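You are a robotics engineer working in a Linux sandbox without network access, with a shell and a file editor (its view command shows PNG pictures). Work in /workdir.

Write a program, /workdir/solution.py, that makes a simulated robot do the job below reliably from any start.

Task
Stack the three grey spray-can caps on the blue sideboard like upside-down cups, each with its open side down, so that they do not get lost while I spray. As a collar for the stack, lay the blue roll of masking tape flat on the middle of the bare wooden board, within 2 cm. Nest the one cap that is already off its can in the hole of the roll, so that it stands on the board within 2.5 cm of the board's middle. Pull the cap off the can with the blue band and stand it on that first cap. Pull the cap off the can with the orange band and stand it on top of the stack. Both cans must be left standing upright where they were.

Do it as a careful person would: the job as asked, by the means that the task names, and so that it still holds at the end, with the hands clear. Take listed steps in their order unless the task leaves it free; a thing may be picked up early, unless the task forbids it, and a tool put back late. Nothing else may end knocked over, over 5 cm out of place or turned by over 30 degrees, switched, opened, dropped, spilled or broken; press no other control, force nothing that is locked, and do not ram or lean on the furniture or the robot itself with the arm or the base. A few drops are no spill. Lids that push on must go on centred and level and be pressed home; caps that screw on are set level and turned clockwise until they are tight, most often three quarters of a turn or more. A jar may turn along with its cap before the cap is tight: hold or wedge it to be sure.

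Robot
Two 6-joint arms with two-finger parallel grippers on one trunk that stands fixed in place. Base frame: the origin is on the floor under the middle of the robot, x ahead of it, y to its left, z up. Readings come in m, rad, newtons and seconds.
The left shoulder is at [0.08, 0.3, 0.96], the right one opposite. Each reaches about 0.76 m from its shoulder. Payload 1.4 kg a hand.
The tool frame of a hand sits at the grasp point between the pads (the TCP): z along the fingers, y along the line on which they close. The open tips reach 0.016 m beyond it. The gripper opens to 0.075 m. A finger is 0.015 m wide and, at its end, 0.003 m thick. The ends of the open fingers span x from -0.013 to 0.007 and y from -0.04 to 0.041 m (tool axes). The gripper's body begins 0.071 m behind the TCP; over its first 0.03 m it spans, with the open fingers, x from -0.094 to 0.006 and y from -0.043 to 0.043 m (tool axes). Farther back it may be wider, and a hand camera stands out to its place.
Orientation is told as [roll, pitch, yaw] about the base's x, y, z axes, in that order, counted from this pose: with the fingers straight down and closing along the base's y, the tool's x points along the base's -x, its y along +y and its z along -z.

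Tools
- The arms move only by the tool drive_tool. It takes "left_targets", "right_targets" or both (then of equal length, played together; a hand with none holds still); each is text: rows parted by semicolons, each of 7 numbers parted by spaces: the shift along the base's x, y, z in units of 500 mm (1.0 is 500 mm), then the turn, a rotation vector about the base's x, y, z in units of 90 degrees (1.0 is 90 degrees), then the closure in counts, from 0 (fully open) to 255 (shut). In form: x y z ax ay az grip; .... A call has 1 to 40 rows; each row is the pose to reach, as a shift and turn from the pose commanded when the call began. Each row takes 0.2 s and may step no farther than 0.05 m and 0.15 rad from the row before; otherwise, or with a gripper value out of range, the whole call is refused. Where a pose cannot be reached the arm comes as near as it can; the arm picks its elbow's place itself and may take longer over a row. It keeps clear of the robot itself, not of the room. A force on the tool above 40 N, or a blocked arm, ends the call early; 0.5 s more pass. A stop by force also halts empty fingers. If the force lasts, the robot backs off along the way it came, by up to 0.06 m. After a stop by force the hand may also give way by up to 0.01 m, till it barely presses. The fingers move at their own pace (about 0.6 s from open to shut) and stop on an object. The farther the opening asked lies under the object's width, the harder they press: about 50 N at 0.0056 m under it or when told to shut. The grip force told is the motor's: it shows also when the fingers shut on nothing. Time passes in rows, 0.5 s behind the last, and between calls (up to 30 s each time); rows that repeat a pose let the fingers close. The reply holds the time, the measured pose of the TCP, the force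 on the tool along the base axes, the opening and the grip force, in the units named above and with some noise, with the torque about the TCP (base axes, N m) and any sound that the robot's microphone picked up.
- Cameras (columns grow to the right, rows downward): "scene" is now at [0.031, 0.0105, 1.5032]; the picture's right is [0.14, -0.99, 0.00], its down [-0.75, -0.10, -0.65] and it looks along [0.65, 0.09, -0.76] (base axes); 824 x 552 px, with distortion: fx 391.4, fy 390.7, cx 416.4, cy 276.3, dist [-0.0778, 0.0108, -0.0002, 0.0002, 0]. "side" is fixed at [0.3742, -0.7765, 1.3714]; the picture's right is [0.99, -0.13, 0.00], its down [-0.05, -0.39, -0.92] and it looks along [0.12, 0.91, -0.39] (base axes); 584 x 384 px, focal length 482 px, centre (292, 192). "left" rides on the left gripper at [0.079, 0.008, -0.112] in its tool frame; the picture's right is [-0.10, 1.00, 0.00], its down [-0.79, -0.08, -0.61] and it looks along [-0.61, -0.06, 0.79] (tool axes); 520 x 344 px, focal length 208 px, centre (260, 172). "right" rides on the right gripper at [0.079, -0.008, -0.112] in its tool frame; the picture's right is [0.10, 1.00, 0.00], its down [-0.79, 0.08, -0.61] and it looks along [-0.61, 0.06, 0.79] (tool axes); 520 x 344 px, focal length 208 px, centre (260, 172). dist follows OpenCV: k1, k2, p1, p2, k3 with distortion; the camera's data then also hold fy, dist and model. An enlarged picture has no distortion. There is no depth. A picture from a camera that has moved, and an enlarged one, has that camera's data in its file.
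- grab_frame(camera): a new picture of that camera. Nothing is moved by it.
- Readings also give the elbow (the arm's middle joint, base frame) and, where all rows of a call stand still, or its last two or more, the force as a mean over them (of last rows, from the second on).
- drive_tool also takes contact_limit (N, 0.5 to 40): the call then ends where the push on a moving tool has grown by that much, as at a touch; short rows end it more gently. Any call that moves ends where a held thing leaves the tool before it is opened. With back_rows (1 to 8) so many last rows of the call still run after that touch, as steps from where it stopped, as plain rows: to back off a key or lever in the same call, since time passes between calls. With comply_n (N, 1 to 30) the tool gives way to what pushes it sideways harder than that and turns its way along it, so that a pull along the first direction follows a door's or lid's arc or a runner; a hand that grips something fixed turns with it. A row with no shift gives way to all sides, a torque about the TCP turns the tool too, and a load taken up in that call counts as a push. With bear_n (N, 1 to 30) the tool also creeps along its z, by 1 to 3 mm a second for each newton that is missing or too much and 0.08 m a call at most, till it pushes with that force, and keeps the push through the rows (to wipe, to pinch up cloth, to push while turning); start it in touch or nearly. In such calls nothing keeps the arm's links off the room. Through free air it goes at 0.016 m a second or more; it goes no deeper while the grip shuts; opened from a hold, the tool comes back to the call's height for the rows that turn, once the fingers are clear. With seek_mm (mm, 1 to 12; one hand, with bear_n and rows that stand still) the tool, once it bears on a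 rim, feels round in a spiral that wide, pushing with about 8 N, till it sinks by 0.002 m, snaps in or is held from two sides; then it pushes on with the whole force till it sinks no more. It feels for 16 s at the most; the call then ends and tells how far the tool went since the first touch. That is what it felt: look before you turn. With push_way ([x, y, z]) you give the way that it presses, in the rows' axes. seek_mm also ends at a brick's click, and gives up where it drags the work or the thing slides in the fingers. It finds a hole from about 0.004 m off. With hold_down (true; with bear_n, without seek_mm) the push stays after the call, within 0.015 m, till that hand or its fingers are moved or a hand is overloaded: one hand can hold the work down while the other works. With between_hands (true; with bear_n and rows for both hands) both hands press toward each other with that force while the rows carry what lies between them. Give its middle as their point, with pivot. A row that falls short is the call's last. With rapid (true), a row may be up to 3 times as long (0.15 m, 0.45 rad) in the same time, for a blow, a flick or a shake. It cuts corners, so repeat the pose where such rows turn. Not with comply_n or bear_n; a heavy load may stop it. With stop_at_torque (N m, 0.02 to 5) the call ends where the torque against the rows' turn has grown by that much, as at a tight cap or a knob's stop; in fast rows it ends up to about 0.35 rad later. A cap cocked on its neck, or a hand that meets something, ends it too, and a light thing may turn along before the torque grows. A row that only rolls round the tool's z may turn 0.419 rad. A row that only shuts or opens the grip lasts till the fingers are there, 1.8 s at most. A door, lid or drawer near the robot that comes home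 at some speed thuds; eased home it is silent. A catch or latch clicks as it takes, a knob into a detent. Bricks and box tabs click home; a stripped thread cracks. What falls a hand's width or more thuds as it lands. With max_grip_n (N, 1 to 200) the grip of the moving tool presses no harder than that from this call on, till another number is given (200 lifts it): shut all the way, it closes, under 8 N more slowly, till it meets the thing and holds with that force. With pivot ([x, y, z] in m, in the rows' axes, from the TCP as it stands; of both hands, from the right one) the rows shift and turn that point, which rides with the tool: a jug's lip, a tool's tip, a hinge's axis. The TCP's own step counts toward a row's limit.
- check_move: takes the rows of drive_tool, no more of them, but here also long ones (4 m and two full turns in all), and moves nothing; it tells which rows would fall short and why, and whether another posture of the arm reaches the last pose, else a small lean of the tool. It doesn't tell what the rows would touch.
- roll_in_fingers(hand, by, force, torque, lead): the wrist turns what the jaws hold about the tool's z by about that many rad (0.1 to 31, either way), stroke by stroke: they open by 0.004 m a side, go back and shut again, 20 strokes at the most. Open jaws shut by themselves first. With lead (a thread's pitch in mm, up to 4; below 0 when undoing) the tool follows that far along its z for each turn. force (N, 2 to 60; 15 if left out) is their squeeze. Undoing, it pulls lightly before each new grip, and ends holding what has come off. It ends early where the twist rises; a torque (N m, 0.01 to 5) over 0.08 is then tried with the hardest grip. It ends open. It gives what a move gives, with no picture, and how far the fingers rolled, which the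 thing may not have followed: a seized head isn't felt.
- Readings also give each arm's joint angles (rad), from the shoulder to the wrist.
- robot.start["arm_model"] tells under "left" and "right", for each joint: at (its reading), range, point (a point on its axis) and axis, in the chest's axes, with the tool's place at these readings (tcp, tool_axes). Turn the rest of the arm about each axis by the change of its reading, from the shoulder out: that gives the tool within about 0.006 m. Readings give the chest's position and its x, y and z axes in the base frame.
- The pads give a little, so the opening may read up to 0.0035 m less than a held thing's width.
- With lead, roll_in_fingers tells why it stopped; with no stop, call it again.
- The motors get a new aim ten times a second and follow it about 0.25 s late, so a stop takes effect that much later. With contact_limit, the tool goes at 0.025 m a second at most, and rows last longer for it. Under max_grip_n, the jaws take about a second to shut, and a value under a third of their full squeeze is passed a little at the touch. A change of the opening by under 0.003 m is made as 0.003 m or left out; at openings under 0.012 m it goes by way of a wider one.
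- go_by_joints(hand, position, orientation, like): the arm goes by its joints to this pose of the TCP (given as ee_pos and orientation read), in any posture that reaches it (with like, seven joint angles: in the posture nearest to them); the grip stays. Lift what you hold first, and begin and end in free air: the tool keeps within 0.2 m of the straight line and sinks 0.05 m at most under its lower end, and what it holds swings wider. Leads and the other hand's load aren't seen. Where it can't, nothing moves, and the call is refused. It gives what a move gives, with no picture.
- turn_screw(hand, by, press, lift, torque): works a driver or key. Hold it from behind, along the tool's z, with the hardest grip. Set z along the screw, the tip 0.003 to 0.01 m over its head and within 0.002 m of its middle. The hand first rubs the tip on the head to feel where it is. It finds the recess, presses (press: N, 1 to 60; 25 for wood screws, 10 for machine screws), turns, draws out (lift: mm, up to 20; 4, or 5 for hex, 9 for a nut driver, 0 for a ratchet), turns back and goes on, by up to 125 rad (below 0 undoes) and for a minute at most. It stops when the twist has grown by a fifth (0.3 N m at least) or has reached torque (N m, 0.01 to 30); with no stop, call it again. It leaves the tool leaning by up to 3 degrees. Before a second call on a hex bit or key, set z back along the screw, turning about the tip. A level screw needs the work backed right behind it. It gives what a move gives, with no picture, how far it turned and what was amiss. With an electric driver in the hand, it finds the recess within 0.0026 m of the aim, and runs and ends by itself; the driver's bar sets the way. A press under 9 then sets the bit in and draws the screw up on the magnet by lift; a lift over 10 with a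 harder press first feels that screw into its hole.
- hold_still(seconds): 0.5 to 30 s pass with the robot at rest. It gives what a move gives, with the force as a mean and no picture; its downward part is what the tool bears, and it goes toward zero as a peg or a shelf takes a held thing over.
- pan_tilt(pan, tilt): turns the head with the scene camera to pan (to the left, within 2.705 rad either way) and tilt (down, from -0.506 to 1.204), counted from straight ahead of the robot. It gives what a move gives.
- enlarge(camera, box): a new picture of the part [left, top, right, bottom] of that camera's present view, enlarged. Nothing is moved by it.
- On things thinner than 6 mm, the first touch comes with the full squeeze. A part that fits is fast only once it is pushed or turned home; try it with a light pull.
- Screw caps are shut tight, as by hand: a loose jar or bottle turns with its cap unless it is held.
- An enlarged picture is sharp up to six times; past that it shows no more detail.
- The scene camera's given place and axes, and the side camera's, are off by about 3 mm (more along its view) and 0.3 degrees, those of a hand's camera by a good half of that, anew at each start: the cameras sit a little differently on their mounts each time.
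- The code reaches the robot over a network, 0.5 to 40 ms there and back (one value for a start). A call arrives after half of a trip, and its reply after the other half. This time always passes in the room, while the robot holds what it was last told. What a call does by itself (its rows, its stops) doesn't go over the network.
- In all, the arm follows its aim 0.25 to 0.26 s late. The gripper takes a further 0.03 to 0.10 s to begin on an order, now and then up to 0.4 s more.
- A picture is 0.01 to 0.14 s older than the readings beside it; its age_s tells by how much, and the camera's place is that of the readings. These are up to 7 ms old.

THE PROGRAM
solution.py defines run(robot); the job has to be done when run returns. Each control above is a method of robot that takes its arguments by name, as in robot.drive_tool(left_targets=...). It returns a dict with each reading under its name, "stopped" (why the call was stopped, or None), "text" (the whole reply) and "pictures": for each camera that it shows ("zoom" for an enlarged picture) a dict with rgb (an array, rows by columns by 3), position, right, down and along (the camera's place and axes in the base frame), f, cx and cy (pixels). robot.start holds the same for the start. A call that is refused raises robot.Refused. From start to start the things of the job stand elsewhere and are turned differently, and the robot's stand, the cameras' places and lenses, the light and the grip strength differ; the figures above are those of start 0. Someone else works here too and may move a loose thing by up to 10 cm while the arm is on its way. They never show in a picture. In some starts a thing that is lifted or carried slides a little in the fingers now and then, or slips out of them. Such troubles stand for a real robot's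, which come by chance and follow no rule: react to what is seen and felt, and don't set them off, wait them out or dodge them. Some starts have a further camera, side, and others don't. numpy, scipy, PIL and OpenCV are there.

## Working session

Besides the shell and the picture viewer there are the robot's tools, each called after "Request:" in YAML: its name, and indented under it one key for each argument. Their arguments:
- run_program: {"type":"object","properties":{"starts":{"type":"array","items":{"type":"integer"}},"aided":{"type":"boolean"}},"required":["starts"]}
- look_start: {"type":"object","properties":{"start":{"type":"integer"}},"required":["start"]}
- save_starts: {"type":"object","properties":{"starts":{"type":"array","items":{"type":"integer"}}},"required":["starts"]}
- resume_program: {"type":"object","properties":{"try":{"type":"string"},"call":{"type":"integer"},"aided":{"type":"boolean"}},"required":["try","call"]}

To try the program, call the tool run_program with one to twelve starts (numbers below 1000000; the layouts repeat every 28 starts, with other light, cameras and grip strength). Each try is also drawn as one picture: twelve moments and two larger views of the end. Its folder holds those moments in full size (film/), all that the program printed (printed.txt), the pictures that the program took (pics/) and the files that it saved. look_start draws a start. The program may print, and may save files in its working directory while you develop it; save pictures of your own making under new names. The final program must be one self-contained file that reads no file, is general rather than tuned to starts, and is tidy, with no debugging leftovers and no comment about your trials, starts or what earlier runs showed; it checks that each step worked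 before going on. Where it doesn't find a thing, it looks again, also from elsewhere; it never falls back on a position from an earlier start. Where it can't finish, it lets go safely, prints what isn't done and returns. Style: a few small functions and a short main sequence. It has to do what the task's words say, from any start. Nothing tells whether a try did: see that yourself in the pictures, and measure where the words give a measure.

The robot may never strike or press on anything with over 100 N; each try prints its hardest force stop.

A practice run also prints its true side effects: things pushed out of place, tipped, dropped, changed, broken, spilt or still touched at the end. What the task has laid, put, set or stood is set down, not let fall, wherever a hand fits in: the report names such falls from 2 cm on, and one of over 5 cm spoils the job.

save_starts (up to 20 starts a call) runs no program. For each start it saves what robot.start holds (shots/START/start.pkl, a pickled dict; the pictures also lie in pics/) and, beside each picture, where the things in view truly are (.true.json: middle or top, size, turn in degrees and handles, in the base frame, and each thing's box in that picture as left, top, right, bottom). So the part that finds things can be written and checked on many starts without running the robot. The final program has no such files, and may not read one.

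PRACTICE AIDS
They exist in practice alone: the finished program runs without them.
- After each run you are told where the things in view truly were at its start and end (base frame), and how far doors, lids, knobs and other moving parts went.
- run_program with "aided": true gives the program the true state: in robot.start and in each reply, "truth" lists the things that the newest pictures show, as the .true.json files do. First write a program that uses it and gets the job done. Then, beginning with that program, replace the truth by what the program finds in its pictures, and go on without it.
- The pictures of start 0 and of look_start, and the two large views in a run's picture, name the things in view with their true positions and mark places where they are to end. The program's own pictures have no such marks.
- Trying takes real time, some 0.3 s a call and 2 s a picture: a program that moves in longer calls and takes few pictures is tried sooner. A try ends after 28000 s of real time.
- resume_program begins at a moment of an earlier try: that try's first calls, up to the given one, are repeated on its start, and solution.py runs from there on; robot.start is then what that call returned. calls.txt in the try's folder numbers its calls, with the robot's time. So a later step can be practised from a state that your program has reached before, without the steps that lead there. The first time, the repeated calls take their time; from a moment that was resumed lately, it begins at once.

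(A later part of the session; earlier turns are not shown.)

```bash
cd /workdir && cat parts/f_job.py
```

```text
# ---------------------------------------------------------------- handling things

TAPE_GRIPS = [Grip(0.023, (30, 70), 45, [(0.015, 0.055), (0, 0.026)], aside=way * 0.047, force=30, width=0.042,
                   holds=(0.012, 0.03)) for way in (1, -1)]
LOOSE_GRIP = Grip(0.045, (46, 66), 56, [(0.06, 0.04), (0.03, 0.012)], back=0.003, force=15)
PULL_GRIP = Grip(0.036, (44, 76), 54, [(0.07, 0.015), (0.035, 0.003)], back=0.003)
CAN_GRIP = Grip(0.11, (82, 88), 86, [(0.075, 0.02), (0.04, 0.005)], shut=0.058, holds=(0.061, 0.07))
HOVER = Grip(0.13, (40, 60), 50, [], back=0.06)


def park_pose(arm):
    place = np.array([0.3, 0.42 * arm.side, 1.08])
    return Pose(place, tool_axes(heading(arm, place), 1.05))


def unfold(arms):
    """Lifts both hands from between the things and takes them out of the head camera's way."""
    drive({arm: arm.rows_to([Pose([*arm.pose.p[:2], 1.07], tool_axes(0, 0.6)), park_pose(arm)], 0.025) for arm in arms})
    for arm in arms:
        arm.calibrate()


def park(arm):
    if norm(arm.pose.p - park_pose(arm).p) > 0.05:
        travel(arm, park_pose(arm))


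def take_bearings(arms, world):
    """Learns the offsets of the joints from looks at the roll and the board in several postures."""
    tape, board = world.tape, world.board
    for arm in arms:
        arm.forget()
        for shape, thing, lean in [(TAPE, tape, 0), (TAPE, tape, -0.8), (TAPE, tape, 0.6), (BOARD, board, 0)]:
            facing = heading(arm, thing.p) + lean * arm.side
            cost, (tool,) = agree_on(Site(arm, HOVER, thing.p, world.posts(), facing=facing, leeway=20 if lean else 40))
            if cost < 0.8 or not arm.offsets.any():
                travel(arm, tool)
                arm.learn(shape, thing)
        park(arm)
    world.survey()
    if max(norm(world.tape.p - tape.p), norm(world.board.p - board.p)) > 0.008:
        raise Trouble("the roll or the board has moved meanwhile")
    world.has_bearings = True


def approach(arm, tool, shape, thing):
    """Goes to a pose short of a thing and sees from there where it truly is."""
    travel(arm, tool)
    if arm.held:
        arm.check_hold()
    arm.sight(shape, thing, 0.025)


def shut_on(arm, shape, thing, grip, tool):
    """Steers the fingers round a thing by the hand's camera and shuts them."""
    arm.width = grip.width
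    approach(arm, backed(tool, *grip.stages[0]), shape, thing)
    arm.way = grip
    for stage in [*grip.stages[1:], (0, 0)]:
        for _ in range(3):
            arm.settle(backed(tool, *stage), 0.0015)
            if (grip is CAN_GRIP and not any(stage)) or arm.sight(shape, thing) < 0.002:
                break
    arm.grip(grip.shut, grip.force)
    if not grip.holds[0] < arm.opening < grip.holds[1]:
        raise Trouble("the fingers did not shut on the thing")


def lift(arm, height):
    goal = arm.pose + height * UP
    for _ in range(8):
        if arm.miss(goal)[0][2] > 0.005:
            arm.shift(*arm.miss(goal))


def take(arm, shape, thing, grip, tool):
    """Picks up a cap or the roll."""
    shut_on(arm, shape, thing, grip, tool)
    arm.held, arm.held_at = shape, arm.pose.inverse() * thing
    arm.check_hold()
    arm.world.remove(thing)
    lift(arm, 0.035)
    arm.check_hold()


def righting(arm, tool):
    """The turn from a tool pose that makes the held thing upright."""
    return rotvec(swing(tool.R @ arm.held_at.R[:, 2], UP))


def tool_for(arm, foot, tool, most=0.15):
    """The pose near the given one in which the held thing stands at a place, righted by a limited turn."""
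    R = turn(clipped(righting(arm, tool), most)) @ tool.R
    load = Pose(R=R) * arm.held_at
    return Pose(foot - flat(load.p) - load.apply(arm.held.hull)[:, 2].min() * UP, R)


def aim(arm, foot, tool):
    """The pose in which the held thing stands upright at a place, if the hold still allows that."""
    if norm(righting(arm, tool)) > 0.2:
        raise Trouble(f"the thing has turned in the {arm.name} hand")
    return tool_for(arm, foot, tool)


def let_go(arm):
    """Opens the fingers and draws them back the way they came."""
    grip, arm.held, arm.way = arm.way, None, None
    arm.grip(grip.width)
    raised = arm.reading + 0.008 * UP
    drive({arm: arm.rows_to([raised, backed(raised, *grip.stages[0])], 0.008)})


def free_spots(world, posts, radius):
    """Places on the open middle of the sideboard, where both hands can work."""
    spots = lattice(ALONG_TOP, [0.04, 0.2], [0.04, 0.04]) + [max(world.front, 0.4) + 0.04, 0, TABLE]
    gaps = gap_to_posts(spots[:, None], radius, posts)
    return spots[gaps >= min(0.03, gaps.max())]


def put_aside(arm):
    """Stands the held cap or roll on a free spot from which either hand can take it."""
    world, grip, posts = arm.world, arm.way, arm.world.posts()
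    leaning = 8 * abs(grip.tilts - level_numbers(tool_for(arm, UP, arm.pose, np.pi))[4])
    site = min((Site(arm, grip, spot, posts) for spot in free_spots(world, posts, arm.held.radius)),
               key=lambda site: (site.costs + leaning).min() + abs(site.foot[1])
               + sum(Site(one, LOOSE_GRIP, site.foot, posts).costs.min() for one in (arm, arm.other)))
    tool = site.pose((site.costs + leaning).argmin())
    travel(arm, tool_for(arm, site.foot + 0.035 * UP, tool, 0.06), 0.02)
    with suppress(Trouble):
        arm.check_hold()
    arm.touch_down(tool_for(arm, site.foot, tool, 0.06))
    if arm.held is CAP:
        world.loose.append(Pose(site.foot))
    else:
        world.tape = Pose(site.foot)
    let_go(arm)


# ---------------------------------------------------------------- the cans

def can_site(arm, foot, posts, **how):
    return Site(arm, CAN_GRIP, foot, posts, CAN.post(foot), **how)


def take_can(arm, name, tool):
    can = arm.world.cans[name]
    shut_on(arm, CAN_TOP if arm.world.capped[name] else BARE_TOP, can, CAN_GRIP, tool)
    arm.held, arm.held_at = arm.world.can_shape(name), arm.pose.inverse() * can
    arm.world.homes.setdefault(name, can)


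def stand_can(arm):
    """Stands the held can where it is."""
    arm.touch_down(tool_for(arm, arm.world.ground((arm.pose * arm.held_at).p), arm.pose, 0))


def carry_can(arm, name, foot, tool):
    """Carries the held can low over the top, stands it at a place and keeps it in the fingers."""
    def check_height(most):
        if (arm.pose * arm.held_at).p[2] > TABLE + most:
            raise Trouble("the can has slid in the fingers")

    del arm.world.cans[name]
    try:
        lift(arm, 0.022)
        check_height(0.045)
        arm.follow(route(arm, aim(arm, foot + 0.026 * UP, tool)), 0.015)
        arm.touch_down(aim(arm, foot, tool))
        check_height(0.018)
    finally:
        arm.world.cans[name] = Pose(flat((arm.pose * arm.held_at).p) + TABLE * UP)


def move_can(arms, world, name, place):
    can = world.cans[name]
    posts = world.posts(without=[can])
    _, (pick, put), arm = cheapest((*agree_on(can_site(arm, can.p, posts), can_site(arm, place.p, posts)), arm)
                                   for arm in arms)
    take_can(arm, name, pick)
    carry_can(arm, name, place.p, put)
    let_go(arm)


def make_room(arm, tools):
    """Stands a can aside for a while if the arm would brush it in one of these poses; tells whether it did."""
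    world, arms = arm.world, (arm, arm.other)
    centres, radii = (np.concatenate(part) for part in zip(*(arm.balls(tool)[:2] for tool in tools)))
    for name, can in world.cans.items():
        if gap_to_posts(centres, radii, world.can_shape(name).post(can.p)) < 0.006:
            posts = world.posts(without=[can])
            spots = lattice(ALONG_TOP, [0.09, 0.15], [0.03, 0.03]) + can.p
            spots = spots[world.is_bare(spots, 0.05) & (abs(spots[:, 1]) > 0.2)]
            if len(spots):
                _, spot = cheapest((crowding(gap_to_posts(centres, radii, CAN.post(spot)) - 0.04) + 3 * norm(spot - can.p)
                                    + min(can_site(one, spot, posts).costs.min() for one in arms), spot) for spot in spots)
                world.lay_bys[name] = Pose(spot)
                move_can(arms, world, name, Pose(spot))
                return True
    return False


# ---------------------------------------------------------------- the roll and the stack

def lay_tape(arms, world):
    tape, goal = world.tape, world.board.p + BOARD_H * UP
    posts = world.posts(without=[tape])
    _, (pick, put), arm, grip = cheapest(
        (*agree_on(Site(arm, grip, tape.p, posts), Site(arm, grip, goal, posts[posts[:, 3] > goal[2]])), arm, grip)
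        for arm in arms for grip in TAPE_GRIPS)
    if make_room(arm, [pick, put]):
        return
    take(arm, TAPE, tape, grip, pick)
    approach(arm, backed(aim(arm, goal, put), 0.03, 0.04), BOARD, world.board)
    arm.settle(aim(arm, goal + 0.016 * UP, put), 0.003)
    arm.check_hold()
    arm.sight(BOARD, world.board)
    arm.touch_down(aim(arm, goal, put))
    world.tape = Pose(goal)
    let_go(arm)


def stack_site(arm, grip):
    world = arm.world
    foot = world.stack[-1].p + CAP_H * UP if world.stack else world.tape.p
    return Site(arm, grip, foot, world.posts(without=world.stack + world.loose + [world.tape]))


def stack_cap(arm, put):
    """Stands the held cap in the roll or on the top cap."""
    world = arm.world
    under = world.stack[-1] if world.stack else world.tape
    base = Shape(CAP.hull, collar=world.tape.p - under.p) if world.stack else TAPE
    rim = under.p + base.height * UP
    foot = rim if world.stack else under.p
    approach(arm, backed(aim(arm, rim, put), 0.075, 0.03), base, under)
    for gap, tolerance in [(0.022, 0.006), (0.012 if world.stack else 0.007, 0.002)]:
        for _ in range(5):
            arm.settle(aim(arm, rim + gap * UP, put), 0.6 * tolerance)
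            arm.check_hold()
            arm.sight(base, under)
            if norm(arm.miss(aim(arm, rim + gap * UP, put))[0]) < tolerance:
                break
    arm.touch_down(aim(arm, foot, put), seen=True)
    world.stack.append(Pose(foot))
    let_go(arm)


def stack_loose_cap(arms, world):
    cap = world.loose[0]
    posts = world.posts(without=[cap])
    _, (pick, put), arm = cheapest((*agree_on(Site(arm, LOOSE_GRIP, cap.p, posts), stack_site(arm, LOOSE_GRIP)), arm)
                                   for arm in arms)
    if make_room(arm, [pick, put]):
        return
    take(arm, CAP, cap, LOOSE_GRIP, pick)
    stack_cap(arm, put)


def unstack_cap(arms, world):
    cap = world.stack[-1]
    posts = world.posts(without=world.stack + [world.tape])
    _, (pick,), arm = cheapest((*agree_on(Site(arm, LOOSE_GRIP, cap.p, posts)), arm) for arm in arms)
    take(arm, CAP, cap, LOOSE_GRIP, pick)
    put_aside(arm)


# ---------------------------------------------------------------- pulling the caps off

def plan_pull(holder, can, berth):
    """The cost, the holder, a work spot, its poses at the can, spot and berth, and the puller's on the cap and stack."""
    puller, posts = holder.other, holder.world.posts(without=[can])
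    here, back = (can_site(holder, place.p, posts) for place in (can, berth))
    stack = stack_site(puller, PULL_GRIP)
    detour = 1 + min(stack_site(arm, LOOSE_GRIP).costs.min() for arm in (holder, puller))
    direct = stack.costs.min() < detour
    reach = max(norm(flat(place.p - shoulder_axis(holder.side))) for place in (can, berth))
    extra = (0 if direct else detour) + 7 * (1 + holder.world.attempt) * reach + 35 * max(reach - 0.57, 0)
    least = (here.costs + back.costs).min() + (stack.costs.min() if direct else 0)
    spots, best = free_spots(holder.world, posts, CAP_R), (np.inf,)
    remote = extra + 4 * abs(spots[:, 1]) + norm(spots - can.p)
    for i, yaw in product(remote.argsort(), -holder.side * np.radians([80, 65, 95])):
        cost, holding = agree_on(here, can_site(holder, spots[i], posts, facing=yaw, leeway=0, stages=[(0, 0.03)]), back)
        if remote[i] + max(cost, least) + 0.3 < best[0]:
            cap = Site(puller, PULL_GRIP, spots[i] + CAN_RIM * UP, posts, other=holder.balls(holding[1])[:2],
                       facing=yaw + holder.side * np.pi, leeway=35, stages=[*PULL_GRIP.stages, (0, 0.07)])
            more, (pull, put) = agree_on(cap, stack if direct else cap)
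            best = cheapest([best, (remote[i] + cost + more, holder, spots[i], *holding, pull, put if direct else None)])
    return best


def pull_apart(holder, puller):
    """Draws the cap up ever harder, at last in tugs, while the other hand keeps the can down; both stay level."""
    starts = {arm: arm.pose for arm in (holder, puller)}
    rests = {arm: arm.command for arm in (holder, puller)}

    def parted():
        return holder.miss(starts[holder])[0][2] - puller.miss(starts[puller])[0][2] > 0.022

    def strained(arm, by):
        miss, twist = arm.miss(starts[arm])
        by = 0.5 * flat(miss) + (by + min(miss[2], 0) * (arm is holder)) * UP
        return [Pose(arm.command.p + by, turn(0.7 * twist) @ arm.command.R)]

    with suppress(Trouble, holder.robot.Refused):
        for _ in range(20):
            if not parted() and norm(puller.command.p - puller.reading.p) < 0.05:
                drive({holder: strained(holder, -0.0045), puller: strained(puller, 0.007)})
        for more in (0.4, 0.8, 1.2, 1.6, 2.0, 2.4):
            if not parted():
                shares = 1 + more * np.array([0.25, 0.5, 0.75, 1, 1, 0.75, 0.5, 0.25, 0])
                drive({arm: list(arm.reading.toward(arm.command, shares)) for arm in starts})
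    done = parted()
    if done:
        rests[puller] = puller.read_as(starts[puller] + max(0.06, puller.pose.p[2] - starts[puller].p[2]) * UP)
    drive({arm: arm.rows_to([rest], 0.015) for arm, rest in rests.items()})
    if not done:
        raise Trouble("the cap does not come off")


def uncap(arms, world, name):
    can = world.cans[name]
    berth = world.lay_bys.get(name, world.homes.get(name, can))
    _, holder, spot, pick, hold, back, pull, put = cheapest(plan_pull(arm, can, berth) for arm in arms)
    puller = holder.other
    take_can(holder, name, pick)
    carry_can(holder, name, spot, hold)
    can = world.cans[name]
    shut_on(puller, CAN_TOP, can, PULL_GRIP, pull + (can.p - spot))
    puller.held_at = puller.pose.inverse() * (can + CAN_RIM * UP)
    pull_apart(holder, puller)
    world.capped[name], holder.held, puller.held = False, BARE_CAN, CAP
    puller.check_hold()
    aside = max(can.p, berth.p, key=lambda place: place[1] * puller.side) + [0, 0.13 * puller.side, 0.26]
    travel(puller, Pose(aside, tool_axes(heading(puller, aside), level_numbers(pull)[4])))
    carry_can(holder, name, berth.p, back)
    let_go(holder)
    park(holder)
    if put is None:
        put_aside(puller)
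    else:
        stack_cap(puller, put)


# ---------------------------------------------------------------- the job

def next_step(arms, world):
    """The first part of the job that is not done, and what does it."""
    if not world.has_bearings:
        return "the hands have not found their bearings", lambda: take_bearings(arms, world)
    for name, home in world.homes.items():
        berth = home if len(world.stack) == 3 else world.lay_bys.get(name, home)
        if not world.capped[name] and norm(world.cans[name].p - berth.p) > 0.025:
            return f"the can with the {name} band is not back in its place", lambda: move_can(arms, world, name, berth)
    if world.missing_caps():
        raise Trouble("not all caps were found")
    if norm(flat(world.tape.p - world.board.p)) > (0.018 if world.stack else 0.013):
        return "the roll is not on the board's middle", lambda: (unstack_cap if world.stack else lay_tape)(arms, world)
    if world.loose:
        return "a loose cap is not stacked", lambda: stack_loose_cap(arms, world)
    for name in ("blue", "orange"):
        if world.capped[name]:
            return f"the can with the {name} band still has its cap", lambda: uncap(arms, world, name)
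    return None, None


def free_hands(arms):
    """Puts down whatever the hands still hold and takes them clear."""
    for arm in arms:
        if arm.way and (not arm.held or arm.opening < arm.way.holds[0]):
            let_go(arm)
    for arm in arms:
        if arm.held in CANS:
            stand_can(arm)
            let_go(arm)
    for arm in sorted(arms, key=lambda arm: arm.held is not None):
        if arm.held:
            arm.shift(0.03 * UP)
            put_aside(arm)
        park(arm)


def run(robot):
    world = World(robot)
    arms = left, right = Arm(robot, world, "left"), Arm(robot, world, "right")
    left.other, right.other = right, left
    wanting = "the things were not found"
    for _ in range(40):
        try:
            free_hands(arms) if world.board else unfold(arms)
            world.survey()
            wanting, step = next_step(arms, world)
            if step is None:
                return print("The caps are stacked in the roll and both cans are in their places.")
            step()
            world.attempt = 0
        except (Trouble, robot.Refused) as trouble:
            print(f"Setback: {trouble}.")
            world.attempt += 1
            if world.attempt > 8:
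                break
    with suppress(Trouble, robot.Refused):
        free_hands(arms)
    print(f"The job is not done: {wanting}.")
```

```bash
cd /workdir && cat parts/d_arm.py
```

```text
# ---------------------------------------------------------------- the arms

UPPER_ARM, FOREARM = 0.264, 0.2522
LINK_RADII = [0.045, 0.045, 0.05, 0.038, 0.034, 0.035, 0.036, 0.038, 0.04, 0.042]
FINGER = [(-0.006, 0.012, -0.059, 0.016), (-0.032, 0.012, -0.059, 0.016), (-0.058, 0.012, -0.059, 0.016),
          (-0.082, 0.012, -0.06, 0.016), (-0.003, 0.008, -0.032, 0.012), (-0.028, 0.008, -0.034, 0.012),
          (-0.001, 0.003, -0.01, 0.009), (-0.017, 0.003, -0.01, 0.009), (-0.002, 0, 0.008, 0.009)]
FLIP = np.diag([-1.0, 1, -1])
JOINT_DOUBT = np.array([0.015, 0.035, 0.035, 0.04, 0.04, 0.04])


def shoulder_axis(side):
    return np.array([0.06, 0.3 * side, 0.96])


def hand_balls(side, opening):
    """Balls (x, y, z, radius) in tool axes that cover, first, the camera, then the wrist and, last, the fingers."""
    balls = [(0.086, 0.009 * side, -0.122, 0.016), (-0.1, 0, -0.165, 0.04)]
    balls += [(x, 0.1 * x * side, -0.127, 0.008) for x in (0.008, 0.032, 0.056)]
    balls += [(-0.044, 0, z, 0.032) for z in (-0.115, -0.145, -0.175, -0.205)]
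    balls += [(x, y, -0.085, 0.02) for x in (-0.012, -0.044, -0.076) for y in (-0.03, 0, 0.03)]
    return np.array(balls + [(x, way * (opening / 2 + y), z, r) for way in (-1, 1) for x, y, z, r in FINGER])


class Posture:
    """An arm at tool poses: its joints' angles, a point on each axis, these axes, and the reach that is left (m)."""

    def __init__(self, side, tool):
        x, y, z = (tool.R[..., i] for i in range(3))
        cross = tool.p - 0.0445 * x - 0.1655 * z
        out = unit(flat(cross - shoulder_axis(side)))
        across = np.cross(UP, out)
        link = unit(z - dot(z, across) * across)
        swivel = np.cross(across, link)
        shoulder, wrist = shoulder_axis(side) + 0.02 * out, cross - 0.0746 * link
        span = norm(wrist - shoulder)[..., None]

        def lean(v):
            return np.arctan2(dot(v, out), v[..., 2:])

        def corner(a, b, opposite):
            return np.arccos(np.clip((a ** 2 + b ** 2 - opposite ** 2) / (2 * a * b), -1, 1))

        rise = lean(wrist - shoulder) - corner(span, UPPER_ARM, FOREARM)
        bend = np.pi + 0.24 - corner(UPPER_ARM, FOREARM, span)
        pitch = lean(link) % (2 * np.pi) - rise - bend
        aside, roll = -np.arcsin(dot(z, across)), -np.arctan2(dot(swivel, y), dot(swivel, x))
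        elbow = shoulder + UPPER_ARM * (np.sin(rise) * out + np.cos(rise) * UP)
        spare = [1.536 + rise, 3.054 - bend, 1.536 - abs(pitch), 1.53 - abs(aside), 2.06 - abs(roll)]
        self.angles = np.concatenate([np.arctan2(out[..., 1:2], out[..., :1]), rise, bend, pitch, aside, roll], -1)
        self.points = np.stack([shoulder - 0.02 * out, shoulder, elbow, wrist, cross, cross], -2)
        self.axes = np.stack([UP + 0 * z, across, across, across, swivel, z], -2)
        self.slack = np.minimum(UPPER_ARM + FOREARM - span, 0.1 * np.minimum.reduce(spare))[..., 0]


def gap_to_posts(centres, radii, posts):
    centres, posts = centres.astype(np.float32)[..., None], posts.astype(np.float32).T
    aside = np.hypot(centres[..., 0, :] - posts[0], centres[..., 1, :] - posts[1]) - posts[2]
    above = centres[..., 2, :] - posts[3]
    gap = np.hypot(np.maximum(aside, 0), np.maximum(above, 0)) + np.minimum(np.maximum(aside, above), 0)
    return (gap.min(-1) - radii).min(-1)


def gap_to_balls(centres, radii, others, other_radii):
    squares = dot(centres, centres) + dot(others, others).T - 2 * centres @ others.T
    return ((np.sqrt(np.maximum(squares, 0)) - other_radii).min(-1) - radii).min(-1)


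class Arm:
    """One arm. Its true pose is its reading, corrected by its joints' offsets and by its camera's last sight."""

    def __init__(self, robot, world, name):
        self.robot, self.world, self.name, self.side = robot, world, name, 1 if name == "left" else -1
        self.other = None
        self.note(robot.start)
        self.forget()
        self.command, self.width, self.mount = self.reading, OPEN, np.zeros(3)
        self.held = self.held_at = self.way = None

    def forget(self):
        self.offsets, self.certainty, self.correction = np.zeros(6), np.diag(JOINT_DOUBT ** -2), Pose()

    def note(self, reply):
        R = Rotation.from_euler("xyz", reply[self.name + "_orientation"]).as_matrix() @ FLIP
        self.reading, self.opening = Pose(reply[self.name + "_ee_pos"], R), reply[self.name + "_opening"]
        self.joints, self.steered = reply[self.name + "_joint angles"], np.zeros((2, 6))

    def bent(self, tool, offsets):
        """The tool pose after small turns of the joints."""
        arm = Posture(self.side, tool)
        turns = offsets[:, None] * arm.axes
        return Pose(tool.p + np.cross(turns, tool.p[..., None, :] - arm.points).sum(-2), turn(turns.sum(-2)) @ tool.R)

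    @property
    def pose(self):
        return self.bent(self.reading, self.offsets) * self.correction

    def read_as(self, tool):
        """The reading at which the tool truly has this pose."""
        return self.bent(tool * self.correction.inverse(), -self.offsets)

    def balls(self, tool):
        """Balls that cover the arm at the given tool poses, and the reach that is left there."""
        arm = Posture(self.side, self.read_as(tool))
        shoulder, elbow, wrist = (arm.points[..., i:i + 1, :] for i in (1, 2, 3))
        hand = hand_balls(self.side, self.width if self.held is None else self.opening)
        centres = [shoulder + np.c_[[0.53, 0.76, 1]] * (elbow - shoulder),
                   wrist + np.c_[0:0.95:7j] * (elbow - wrist), tool.apply(hand[:, :3])]
        off_trunk = (centres[2][..., 0, ::2] - [0.17, 0.98]).max(-1)
        return np.concatenate(centres, -2), np.r_[LINK_RADII, hand[:, 3]], np.minimum(arm.slack, off_trunk)

    def rows_to(self, commands, step):
        rows = [self.command]
        for command in commands:
            way = max(norm(command.p - rows[-1].p), norm(rotvec(command.R @ rows[-1].R.T)) / 4)
            count = max(int(np.ceil(way / step)), 1)
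            rows += list(rows[-1].toward(command, np.arange(1, count + 1) / count))
        return rows[1:]

    def row_text(self, row):
        numbers = np.r_[(row.p - self.command.p) / 0.5, rotvec(row.R @ self.command.R.T) / (np.pi / 2)]
        return " ".join(f"{v:.5f}" for v in numbers) + f" {round(255 * (1 - self.width / OPEN))}"

    def follow(self, poses, step=0.03):
        """Moves the tool through the given true poses; the lead that bears a can grows with the reach."""
        lead = self.reading.inverse() * self.command if self.held in CANS else Pose()
        reach = [norm(flat(pose.p - shoulder_axis(self.side))) for pose in [self.pose, *poses]]
        leads = Pose().toward(lead, np.divide(reach[1:], reach[0]))
        drive({self: self.rows_to([self.read_as(pose) * lead for pose, lead in zip(poses, leads)], step)})
        if norm(self.miss(poses[-1])[0]) > 0.04:
            self.give_up()

    def give_up(self):
        """Takes the command back to where the arm has got to."""
        here, angles = self.reading, Rotation.from_matrix(self.reading.R @ FLIP).as_euler("xyz")
        try:
            self.note(self.robot.go_by_joints(hand=self.name, position=here.p.tolist(), orientation=angles.tolist(),
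                                              like=list(self.joints)))
            self.command = here
        except self.robot.Refused:
            drive({self: self.rows_to([here], 0.02)})
        raise Trouble(f"the {self.name} arm did not get there")

    def shift(self, by, twist=np.zeros(3)):
        drive({self: self.rows_to([Pose(self.command.p + by, turn(twist) @ self.command.R)], 0.012)})

    def steer(self, by, twist):
        """Leads the command on by the least turns of the joints; a joint that has stuck is led further."""
        arm, (angles, asked) = Posture(self.side, self.reading), self.steered
        effect = np.c_[np.cross(arm.axes, self.reading.p - arm.points) / 0.001, arm.axes / 0.015]
        turns = np.linalg.solve(effect @ effect.T + np.eye(6) / 0.02 ** 2, effect @ np.r_[by / 0.001, twist / 0.015])
        stuck = ((arm.angles - angles) * asked < 0.3 * asked ** 2) & (asked * turns > 0)
        drive({self: self.rows_to([self.bent(self.command, turns + stuck * np.clip(2 * turns, -0.004, 0.004))], 0.02)})
        self.steered = arm.angles, turns

    def miss(self, pose):
        """The shift and the turn that are still wanting to a pose."""
        return pose.p - self.pose.p, rotvec(pose.R @ self.pose.R.T)

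    def settle(self, pose, tolerance):
        """Goes to a pose and leads the command on until the soft joints have followed."""
        for count in range(12):
            miss, twist = self.miss(pose)
            if norm(miss) < tolerance and norm(twist) < 0.025:
                return
            if norm(self.command.p - self.reading.p) > 0.04:
                break
            (self.shift if count == 0 and norm(miss) > 0.014 else self.steer)(miss, twist)
        if norm(self.miss(pose)[0]) > 0.008:
            self.give_up()

    def touch_down(self, pose, seen=False):
        """Sinks to a pose; unless the ground there was seen, it goes on until the load stands by itself."""
        stalled, start, rest = 0, self.pose.p[2], None
        for _ in range(60):
            before, (miss, twist) = self.pose.p[2], self.miss(pose)
            if seen and -miss[2] < 0.002:
                return
            self.steer(flat(miss) - (0.002 if seen and -miss[2] < 0.007 else 0.003) * UP, twist)
            stalled = stalled + 1 if before - self.pose.p[2] < 0.0007 else 0
            push = self.reading.p[2] - self.command.p[2]
            if not (stalled and rest):
                rest = self.command if push > 0 else None
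            near = -miss[2] < (0.004 if start - before > 0.003 else 0.001)
            if rest and stalled >= 2 and (near or push > 0.02):
                return drive({self: self.rows_to([rest], 0.012)})
        raise Trouble(f"the {self.name} hand found nothing to stand its load on")

    def grip(self, width, force=200):
        self.width = width
        drive({self: [self.command]}, max_grip_n=force)

    def calibrate(self):
        """Finds how the camera sits on its mount from where it shows the open fingers."""
        view = View(self.robot.grab_frame(camera=self.name), self.reading.inverse())
        seen, match = fit(view, FINGERS, Pose(), [0.003] * 3 + [1e-6] * 3,
                          lattice(np.eye(3), [0.005] * 3, [0.001] * 3))
        if match > 0.7:
            self.mount = -seen.p

    def view(self):
        view = View(self.robot.grab_frame(camera=self.name), self.pose * Pose(self.mount) * self.reading.inverse())
        tool, half = self.pose, self.opening / 2
        view.screen(tool.apply(np.array([(x, y, z) for x in (-0.094, 0.01) for y in (-0.05, 0.05) for z in (-0.06, -0.1)])))
        for way in (-1, 1):
            finger = [(0.01, 0, 0.017), (-0.01, 0, 0.017), (0.01, 0.005, 0.017), (0.011, 0, -0.07),
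                      (-0.06, 0, -0.06), (0.011, 0.028, -0.07), (0.011, 0.028, -0.05), (-0.06, 0.028, -0.06)]
            view.screen(tool.apply((np.array(finger) + [0, half, 0]) * [1, way, 1]),
                        lambda points, way=way: way * (points - tool.p) @ tool.R[:, 1] > half + 0.002)
        return view

    def spot(self, view, shape, guess, span, doubt=FREE):
        ray = unit(guess.p + shape.middle - view.camera.p)
        across = unit(np.cross(ray, view.camera.R[:, 1]))
        grain = 0.009 * norm(guess.p + shape.middle - view.camera.p)
        shifts = lattice([across, np.cross(ray, across), ray], [span, span, 0.8 * span], [grain, grain, 4 * grain])
        return fit(view, shape, guess, doubt, shifts)

    def look_at(self, shape, pose, span):
        """Where a standing thing seems to be from this hand; a can shows too little of itself to tell its lean."""
        view = self.view()
        self.world.screen(view, shape, pose)
        if self.held:
            view.screen((self.pose * self.held_at).apply(self.held.hull))
        tall = shape.height > 2 * CAP_H
        seen, match = self.spot(view, shape, pose, span, UNTURNED if tall else FREE)
        if match < 0.55:
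            match = fit(view, shape, seen, FREE)[1]
        if match < 0.55 or norm(seen.p - pose.p) > 1.5 * span or (tall and abs(seen.p - pose.p)[2] > 0.013):
            raise Trouble(f"the {self.name} hand does not see the thing where it was")
        return seen

    def learn(self, shape, pose):
        """Improves the joints' offsets by a look at a thing that stands at a known place."""
        seen = self.look_at(shape, pose, 0.045)
        arm = Posture(self.side, self.reading)
        noise = np.array([0.004, 0.004, 0.004, 0.017, 0.017])
        effect = np.c_[np.cross(arm.axes, seen.p - arm.points), np.cross(arm.axes, UP)[:, :2]] / noise
        self.certainty += effect @ effect.T
        self.offsets += np.linalg.solve(self.certainty, effect @ (np.r_[pose.p - seen.p, -seen.R[:2, 2]] / noise))

    def sight(self, shape, pose, span=0.012):
        """Corrects the arm's pose by a thing that stands at a known place; returns how far the tool was off."""
        seen, before = self.look_at(shape, pose, span), self.pose
        true = Pose(pose.p, swing(seen.R[:, 2], pose.R[:, 2])) * Pose(-seen.p) * before
        self.correction = self.correction * before.inverse() * true
        return norm(true.p - before.p)

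    def check_hold(self):
        """Measures how the held cap or roll lies in the fingers."""
        shape = self.held
        if shape is CAP:
            across, squeeze = self.held_at.R[1], min(self.opening + 0.0004 - 2 * CAP_R, 0) / (2 * CAP_R)
            shape = Shape(CAP.hull + squeeze * dot(CAP.hull, across) * across)
        view, fits = self.view(), []
        for pivot in (0, 0.25, -0.25, 0.5, -0.5):
            fits.append(self.spot(view, shape, self.pose * Pose(R=turn(np.array([0, pivot, 0]))) * self.held_at, 0.012))
            if fits[-1][1] > 0.65:
                break
        seen, match = max(fits, key=lambda result: result[1])
        if match < 0.55:
            raise Trouble(f"the {self.name} hand does not see what it holds")
        self.held_at = self.pose.inverse() * seen


def drive(moves, **options):
    """Plays rows of commanded poses for one arm or both."""
    arm = next(iter(moves))
    count = max(map(len, moves.values()))
    for first in range(0, count, 40):
        rows = {one: (rows + rows[-1:] * count)[first:min(first + 40, count)] for one, rows in moves.items()}
        reply = arm.robot.drive_tool(**{one.name + "_targets": "; ".join(map(one.row_text, rows[one])) for one in rows},
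                                     **options)
        leads = {one: one.reading.inverse() * one.command for one in rows}
        short = "out of reach" in reply["text"]
        for one in (arm, arm.other):
            one.note(reply)
            if "commanded pose is now the measured" in reply["text"]:
                one.command = one.reading
            elif one in rows:
                one.command = one.reading * leads[one] if short or reply["stopped"] else rows[one][-1]
        if reply["stopped"]:
            raise Trouble(reply["stopped"])
        if short:
            return
```

```bash
cd /workdir && cat parts/c_survey.py
```

```text
# ---------------------------------------------------------------- finding the things

# Colours as log(red / green) and log(blue / green) beyond those of the sideboard's top, and their spread.
COLOURS = {"top": (0, 0, 0.07), "grey": (0.18, -0.05, 0.06), "wood": (0.34, -0.36, 0.1),
           "blue": (-0.17, 0.45, 0.2), "orange": (0.75, -0.9, 0.3)}
ALONG_TOP = [[1, 0, 0], [0, 1, 0]]
SLIDING = [0.01, 0.01, 0.001, 1e-6, 1e-6, 1e-6]
TURNING = [0.01, 0.01, 0.001, 1e-6, 1e-6, 0.15]
FREE = [0.02, 0.02, 0.02, 0.06, 0.06, 0.06]
UNTURNED = [0.02, 0.02, 0.02, 1e-6, 1e-6, 1e-6]


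def colour_maps(view):
    log = np.log(cv2.GaussianBlur(view.rgb.astype(np.float32), (0, 0), 0.7) + 4)
    tone = np.dstack([log[..., 0] - log[..., 1], log[..., 2] - log[..., 1], log[..., 1]])
    middle = lattice(ALONG_TOP, [0.12, 0.3], [0.01, 0.01]) + [0.55, 0, TABLE]
    tone -= np.median(view.read(tone, view.project(middle)), 0)
    maps = {name: np.exp(-0.5 * (norm(tone[..., :2] - np.float32([a, b])) / spread) ** 2)
            for name, (a, b, spread) in COLOURS.items()}
    maps["grey"] *= tone[..., 2] > -0.55
    maps["vivid"] = np.float32(abs(tone[..., 0] - COLOURS["grey"][0]) > 0.45)
    return maps


def front(radius, heights):
    """Points on the side of a round thing that faces the robot."""
    return np.vstack([ring(radius, z, 12)[4:9] for z in heights])


def rectangle(half, height):
    share = np.linspace(-1, 1, 5)
    return np.array([[*(half * corner), height] for s in share for corner in ((s, 1), (s, -1), (1, s), (-1, s))])


def probes_for(name):
    """Where a thing shows a colour, and where it does not: (points, colour, shown)."""
    if name == "board":
        return [(rectangle(BOARD_HALF - 0.008, BOARD_H), "wood", True),
                (rectangle(BOARD_HALF + 0.025, BOARD_H), "wood", False)]
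    if name == "tape":
        return [(ring(0.049, TAPE_H, 16), "blue", True), (ring(0.025, TAPE_H, 8), "blue", False),
                (ring(0.08, TAPE_H, 12), "blue", False)]
    if name == "cap":
        return [(np.vstack([ring(0.024, CAP_H, 8), front(CAP_R, [0.012, 0.03])]), "grey", True),
                (ring(0.065, CAP_H / 2, 12), "grey", False)]
    return [(front(CAP_R, [CAN_RIM - 0.006]), name, True), (front(CAP_R, [CAN_RIM + 0.012]), name, False),
            (front(0.028, [0.01, 0.05, 0.09]), "top", False), (front(0.05, [0]), "top", True)]


class World:
    """What the head camera has shown of the things on the sideboard."""

    def __init__(self, robot):
        self.robot = robot
        self.board = self.tape = self.front = None
        self.cans, self.capped, self.stack, self.loose, self.clutter = {}, {}, [], [], []
        self.homes, self.lay_bys, self.has_bearings, self.attempt = {}, {}, False, 0

    def glance(self):
        """A new picture of the whole top."""
        pan, tilt = [(0, 0.9), (0.25, 0.8), (-0.25, 1.0)][self.attempt % 3]
        self.robot.pan_tilt(pan=pan, tilt=tilt)
        self.view = View(self.robot.grab_frame(camera="scene"))
        self.maps = colour_maps(self.view)
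        self.unexplained = (self.maps["top"] < 0.1).astype(np.uint8)

    def close_up(self, shape, pose):
        pixels = self.view.project(pose.apply(shape.hull))
        width = min(max(1.5 * np.ptp(pixels[:, 0]), 2.2 * np.ptp(pixels[:, 1]), 190), self.view.size[0])
        half = np.array([width / 2, width / 3])
        middle = np.clip((pixels.min(0) + pixels.max(0)) / 2, half, self.view.size - half)
        return View(self.robot.enlarge(camera="scene", box=[int(v) for v in np.r_[middle - half, middle + half]]))

    def ground(self, places):
        """The given places, set on the sideboard or on the board."""
        places = flat(places) + TABLE * UP
        if self.board is not None:
            on_board = (abs((places - self.board.p) @ self.board.R)[..., :2] < BOARD_HALF).all(-1)
            places = places + on_board[..., None] * BOARD_H * UP
        return places

    def candidates(self, name, count=4):
        """The poses at which the picture's colours suit a thing best."""
        step, yaws = (0.01, np.arange(0, np.pi, 0.13)) if name == "board" else (0.005, [0])
        places = lattice(ALONG_TOP, [0.26, 0.55], [step, step]) + [0.55, 0, TABLE]
        places = places if name == "board" else self.ground(places)
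        score = np.ones((len(places), len(yaws)))
        for i, yaw in enumerate(yaws):
            for points, colour, shown in probes_for(name):
                pixels = self.view.project(places[:, None] + points @ turn(yaw * UP).T)
                share = self.view.read(self.maps[colour], pixels).mean(1)
                score[:, i] *= share if shown else 1 - share
        for _ in range(count):
            i, j = np.unravel_index(score.argmax(), score.shape)
            if score[i, j] < 0.12:
                return
            score[norm(places - places[i]) < 0.04] = 0
            yield Pose(places[i], turn(yaws[j] * UP))

    def can_shape(self, name):
        return CAN if self.capped[name] else BARE_CAN

    def bodies(self):
        known = [(TAPE, self.tape)] if self.tape else []
        known += [(self.can_shape(name), can) for name, can in self.cans.items()]
        return known + [(CAP, cap) for cap in self.stack + self.loose]

    def remove(self, thing):
        """Notes that a hand has taken up the roll or a cap."""
        self.stack, self.loose = ([cap for cap in caps if cap is not thing] for caps in (self.stack, self.loose))
        self.tape = None if thing is self.tape else self.tape

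    def screen(self, view, shape, pose):
        """Leaves out of a view what other things hide of a thing."""
        for other, place in self.bodies():
            if shape is BOARD or norm(flat(place.p - pose.p)) > 0.025 or (shape is TAPE) != (other is TAPE):
                view.screen_by(other, place)

    def measure(self, shape, guess, doubt=SLIDING, view=None):
        """Fits a thing of known height in an enlarged picture."""
        view = view or self.close_up(shape, guess)
        view.screens = []
        self.screen(view, shape, guess)
        pose, match = fit(view, shape, guess, doubt, lattice(ALONG_TOP, [0.026, 0.02], [0.001, 0.001]))
        ray = pose.p + shape.middle - view.camera.p
        return pose + ray * (guess.p[2] - pose.p[2]) / ray[2], match

    def erase(self, shape, pose):
        """Takes the colours of a thing that is accounted for out of the search."""
        rest = 1 - self.view.silhouette(pose.apply(shape.hull))
        for colour in ("grey", "blue", "orange"):
            self.maps[colour] *= rest
        self.unexplained &= rest

    def find_board(self):
        for guess in [self.board] * bool(self.board) + list(self.candidates("board")):
            view, fits = self.close_up(BOARD, guess), []
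            for yaw in (0, 0.07, -0.07, 0.14, -0.14):
                fits.append(self.measure(BOARD, guess * Pose(R=turn(yaw * UP)), TURNING, view))
                if fits[-1][1] > 0.8:
                    break
            board, match = max(fits, key=lambda result: result[1])
            if match > 0.6:
                self.board = board
                return
        raise Trouble("the board was not found")

    def find(self, name, shape):
        for guess in self.candidates(name):
            pose, match = self.measure(shape, guess)
            if match > 0.55:
                return pose
        raise Trouble(f"the {name} was not found")

    def find_can(self, name):
        self.cans.pop(name, None)
        for guess in self.candidates(name):
            view = self.close_up(CAN, guess)
            can, match = self.measure(CAN_BODY, guess, view=view)
            if match > 0.5:
                cap, match = self.measure(CAP, can + CAN_RIM * UP, view=view)
                self.capped[name] = match > 0.6
                self.cans[name] = cap + -CAN_RIM * UP if self.capped[name] else can
                return self.erase(self.can_shape(name), can)
        raise Trouble(f"the can with the {name} band was not found")

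    def find_stack(self):
        """The caps that stand in the roll, from the lowest up."""
        self.stack = []
        view = self.close_up(CAN, self.tape)
        for level in (2, 1, 0):
            top, match = self.measure(CAP_TOP, self.tape + level * CAP_H * UP, view=view)
            grey = self.view.read(self.maps["grey"], self.view.project(top.apply(ring(0.015, CAP_H, 12)))).mean()
            clear = match > (0.42 if level else 0.72) and grey > 0.15
            if clear and norm(flat(top.p - self.tape.p)) < 0.012 + 0.008 * level:
                self.stack = [top + below * CAP_H * UP for below in range(-level, 1)]
                break
        for cap in self.stack:
            self.erase(CAP, cap)

    def missing_caps(self):
        return 3 - len(self.stack) - len(self.loose) - sum(self.capped.values())

    def find_loose(self):
        """The caps that are neither stacked nor on a can; their greys darken in the order of the stack."""
        self.loose = []
        with suppress(Trouble):
            while self.missing_caps() > 0:
                self.loose.append(self.find("cap", CAP))
                self.erase(CAP, self.loose[-1])
        self.loose.sort(key=lambda cap: -self.view.lightness(cap.apply(ring(0.015, CAP_H, 12))))

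    def find_clutter(self):
        """Posts for whatever else is there: coloured things as high as the picture allows, plain patches flat."""
        self.front = min(thing.p[0] for thing in [self.tape, *self.loose, *self.cans.values()])
        places = lattice(ALONG_TOP, [0.24, 0.54], [0.03, 0.03]) + [0.54, 0, TABLE]
        places = places[(places[:, 0] > self.front - 0.03) & (places[:, 0] < self.board.p[0])]
        column = np.arange(0.005, 0.17, 0.015)[:, None] * UP
        solid = cv2.morphologyEx(self.unexplained, cv2.MORPH_OPEN, np.ones((5, 5), np.uint8))
        pixels = self.view.project(places[:, None] + column)
        filled = np.cumprod(self.view.read(solid, pixels), 1)
        vivid = (filled * self.view.read(self.maps["vivid"], pixels)).max(1) > 0.5
        heights = np.where(vivid, 0.015 * filled.sum(1), 0.02 * filled[:, 0])
        self.clutter = [(*place[:2], 0.02, TABLE + height) for place, height in zip(places, heights) if height > 0]

    def survey(self):
        self.glance()
        self.find_board()
        self.tape = self.find("tape", TAPE)
        self.find_stack()
        self.erase(TAPE, self.tape)
        for name in ("orange", "blue"):
            self.find_can(name)
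        self.find_loose()
        self.erase(BOARD, self.board)
        if not self.clutter and not self.missing_caps():
            self.find_clutter()

    def is_bare(self, places, radius):
        """Whether the head camera has shown nothing but the sideboard's top round these places."""
        return self.view.read(self.maps["top"], self.view.project(places[:, None] + ring(radius, 0, 16))).min(1) > 0.1

    def posts(self, without=()):
        """All things as upright cylinders (x, y, radius, top), but for those that stand at the given poses."""
        posts = [shape.post(pose.p)[0] for shape, pose in self.bodies()
                 if not any(norm(pose.p - other.p) < 1e-6 for other in without)]
        tiles = self.board.apply(lattice(ALONG_TOP, [0.06, 0.03], [0.06, 0.03]))
        return np.array(posts + [(*tile[:2], 0.042, TABLE + BOARD_H) for tile in tiles] + self.clutter)
```

```bash
cd /workdir && cat parts/a_geo.py parts/e_plan.py
```

```text
from contextlib import suppress
from itertools import product

import cv2
import numpy as np
from scipy.spatial.transform import Rotation

UP = np.array([0.0, 0.0, 1.0])
TABLE = 0.80
CAP_R, CAP_H = 0.033, 0.0512
CAN_RIM, CAN_H = 0.1474, 0.179
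TAPE_R, HOLE_R, TAPE_H = 0.056, 0.038, 0.025
BOARD_HALF, BOARD_H = np.array([0.095, 0.065]), 0.018
OPEN = 0.075


class Trouble(Exception):
    """A step did not go as planned."""


# ---------------------------------------------------------------- geometry

def norm(v):
    return np.linalg.norm(v, axis=-1)


def unit(v):
    return v / np.maximum(norm(v), 1e-9)[..., None]


def dot(a, b):
    return (a * b).sum(-1, keepdims=True)


def flat(v):
    return v * np.array([1.0, 1.0, 0.0])


def clipped(v, most):
    return unit(v) * min(norm(v), most)


def turn(vector):
    return Rotation.from_rotvec(vector.reshape(-1, 3)).as_matrix().reshape(vector.shape + (3,))


def rotvec(matrix):
    return Rotation.from_matrix(matrix).as_rotvec()


def swing(a, b):
    """The least turn that takes the direction a to b."""
    axis = np.cross(a, b)
    return turn(unit(axis) * np.arctan2(norm(axis), a @ b))


def tool_axes(yaw, tilt):
    """Tool axes (columns): fingers close level, point along yaw, raised from straight down by tilt."""
    yaw, tilt = np.broadcast_arrays(yaw, tilt)
    c, s, ct, st = np.cos(yaw), np.sin(yaw), np.cos(tilt), np.sin(tilt)
    return np.stack([np.stack([-c * ct, -s * ct, -st], -1), np.stack([-s, c, 0 * c], -1),
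                     np.stack([c * st, s * st, -ct], -1)], -1)


class Pose:
    """A place and three axes; the arrays may hold many poses."""

    def __init__(self, p=(0, 0, 0), R=np.eye(3)):
        self.p, self.R = np.asarray(p, float), R

    def __mul__(self, other):
        return Pose(self.p + (self.R @ other.p[..., None])[..., 0], self.R @ other.R)

    def __add__(self, shift):
        return Pose(self.p + shift, self.R)

    def __getitem__(self, i):
        return Pose(self.p[i], self.R[i])

    def inverse(self):
        return Pose(-self.R.T @ self.p, self.R.T)

    def apply(self, points):
        return self.p[..., None, :] + points @ np.swapaxes(self.R, -1, -2)

    def toward(self, other, shares):
        shares = np.asarray(shares)[:, None]
        return Pose(self.p + shares * (other.p - self.p), turn(shares * rotvec(other.R @ self.R.T)) @ self.R)


def ring(radius, height, n=72):
    a = np.arange(n) * 2 * np.pi / n
    return np.c_[radius * np.cos(a), radius * np.sin(a), np.full(n, height)]


def lathe(profile):
    return np.vstack([ring(radius, height) for radius, height in profile])


# ---------------------------------------------------------------- planning

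def level_pose(numbers):
    """Tool poses from rows of x, y, z, yaw and tilt."""
    return Pose(numbers[..., :3], tool_axes(numbers[..., 3], numbers[..., 4]))


def level_numbers(pose):
    ahead = np.cross(pose.R[:, 1], UP)
    return np.r_[pose.p, np.arctan2(ahead[1], ahead[0]), np.arctan2(pose.R[:, 2] @ ahead, -pose.R[2, 2])]


def heading(arm, place):
    return np.arctan2(*(place - shoulder_axis(arm.side))[1::-1])


def backed(pose, back, up):
    """The tool pose, drawn back level along its fingers and lifted."""
    return pose + (up * UP - back * np.cross(pose.R[..., 1], UP))


def crowding(gap):
    """The cost of passing something this closely."""
    return 30 * np.maximum(0.03 - gap, 0) + 200 * np.maximum(0.012 - gap, 0) + 1000 * np.maximum(-gap, 0)


def straining(slack):
    return 20 * np.maximum(0.05 - slack, 0) + 150 * np.maximum(0.028 - slack, 0) + 2000 * np.maximum(0.012 - slack, 0)


def pose_cost(arm, tool, posts, other=None, own=None):
    """How bad tool poses are for reach and room; own are posts that only the fingers may touch."""
    centres, radii, slack = arm.balls(tool)
    body, body_radii = centres[..., :-2 * len(FINGER), :], radii[:-2 * len(FINGER)]
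    gaps = [gap_to_posts(centres, radii, posts), 3 * (body[..., 2] - body_radii - TABLE).min(-1)]
    if other is not None:
        gaps.append(gap_to_balls(centres, radii, *other))
    if own is not None:
        gaps.append(gap_to_posts(body, body_radii, own) + 0.012)
    return sum(map(crowding, gaps)) + straining(slack)


class Site:
    """A place at which a hand takes or leaves a thing, with the cost of each tilt and its best yaw."""

    def __init__(self, arm, grip, foot, posts, own=None, other=None, facing=None, leeway=60, stages=None):
        self.arm, self.grip, self.foot = arm, grip, foot
        turns = np.radians(np.arange(-leeway, leeway + 1, 5))
        yaws = turns + (heading(arm, foot) if facing is None else facing)
        tool = grip.pose(foot, yaws, grip.tilts[:, None])
        cost = np.maximum.reduce([pose_cost(arm, backed(tool, *stage), posts, other, own)
                                  for stage in [(0, 0), *(stages or grip.stages)]])
        cost += 0.4 * abs(turns - (0, 0, 0.45, -0.45)[arm.world.attempt % 4])
        self.costs, self.yaws = cost.min(1), yaws[cost.argmin(1)]

    def pose(self, choice):
        return self.grip.pose(self.foot, self.yaws[choice], self.grip.tilts[choice])


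def cheapest(plans):
    return min(plans, key=lambda plan: plan[0])


def agree_on(*sites):
    """The cost and the tool poses of the one tilt that suits all sites best."""
    grip = sites[0].grip
    costs = sum(site.costs for site in sites) + 0.5 * abs(grip.tilts - grip.best_tilt)
    return costs.min(), [site.pose(costs.argmin()) for site in sites]


class Grip:
    """How a thing is held: the TCP's height over its foot and its offset from its axis, and the way in."""

    def __init__(self, height, tilts, best_tilt, stages, aside=0.0, back=0.0, force=200, width=OPEN, shut=0.0,
                 holds=(0.05, 0.07)):
        self.height, self.aside, self.back, self.stages = height, aside, back, stages
        self.tilts, self.best_tilt = np.radians(np.arange(tilts[0], tilts[1] + 1, 2)), np.radians(best_tilt)
        self.force, self.width, self.shut, self.holds = force, width, shut, holds

    def pose(self, foot, yaw, tilt):
        R = tool_axes(yaw, tilt)
        return backed(Pose(foot + self.aside * R[..., 1], R), self.back, self.height)


def passage_cost(arm, numbers):
    """How bad it is to pass through poses, for the arm and for what it holds."""
    tool, posts = level_pose(numbers), arm.world.posts()
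    cost = pose_cost(arm, tool, posts, arm.other.balls(arm.other.pose)[:2]) + crowding(tool.p[..., 2] - TABLE - 0.02)
    if arm.held:
        load = (tool * arm.held_at).apply(ring(arm.held.radius - 0.01, 0.01, 8))
        cost += crowding(gap_to_posts(load, 0.012, posts)) + crowding(load[..., 2].min(-1) - TABLE - 0.005)
    return cost


def improve_stops(arm, stops, random):
    """Shifts the stops between the ends of a way at random, as long as that makes it better."""
    spread = np.array([0.08, 0.08, 0.08, 0.25, 0 if arm.held else 0.15])
    for scale in (1, 1, 0.6, 0.4, 0.25, 0.15):
        ways = np.repeat(stops[None], 60, 0)
        ways[1:, 1:-1] += scale * spread * random.normal(size=(59, 2, 5)) * (random.random((59, 2, 5)) < 0.6)
        legs = np.diff(ways, axis=1)
        cost = passage_cost(arm, ways[:, :-1, None] + np.c_[0.125:1:8j] * legs[:, :, None])
        stops = ways[(norm(legs * [1, 1, 1, 0.15, 0.15]) * (1 + 10 * cost.mean(2))).sum(1).argmin()]
    return stops


def route(arm, goal, random=np.random.default_rng(0)):
    """Tool poses that lead to the goal round all things and the other arm."""
    start, end = level_numbers(arm.pose), level_numbers(goal)
    for height, share in [(0, 0.25), (0.15, 0.1), (0.06, 0.25), (0.25, 0), (0, 0.33)]:
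        stops = start + np.c_[[0, share, 1 - share, 1]] * (end - start)
        stops[1:3, 2] = np.maximum(stops[1:3, 2], min(start[2], end[2]) + height)
        stops = improve_stops(arm, stops, random)
        numbers = np.vstack([np.linspace(a, b, int(norm((b - a) * [1, 1, 1, 0.25, 0.25]) / 0.024) + 1, endpoint=False)
                             for a, b in zip(stops, stops[1:])] + [end])
        cost = passage_cost(arm, numbers)
        if cost.max() < max(cost[0], min(cost[-1], 10)) + 1.2:
            return list(level_pose(numbers[1:-1])) + [goal]
    raise Trouble(f"there is no clear way for the {arm.name} arm")


def travel(arm, goal, step=0.03):
    """Takes the hand elsewhere, where its camera's last sight no longer holds."""
    arm.correction = Pose()
    arm.follow(route(arm, goal), step)
```

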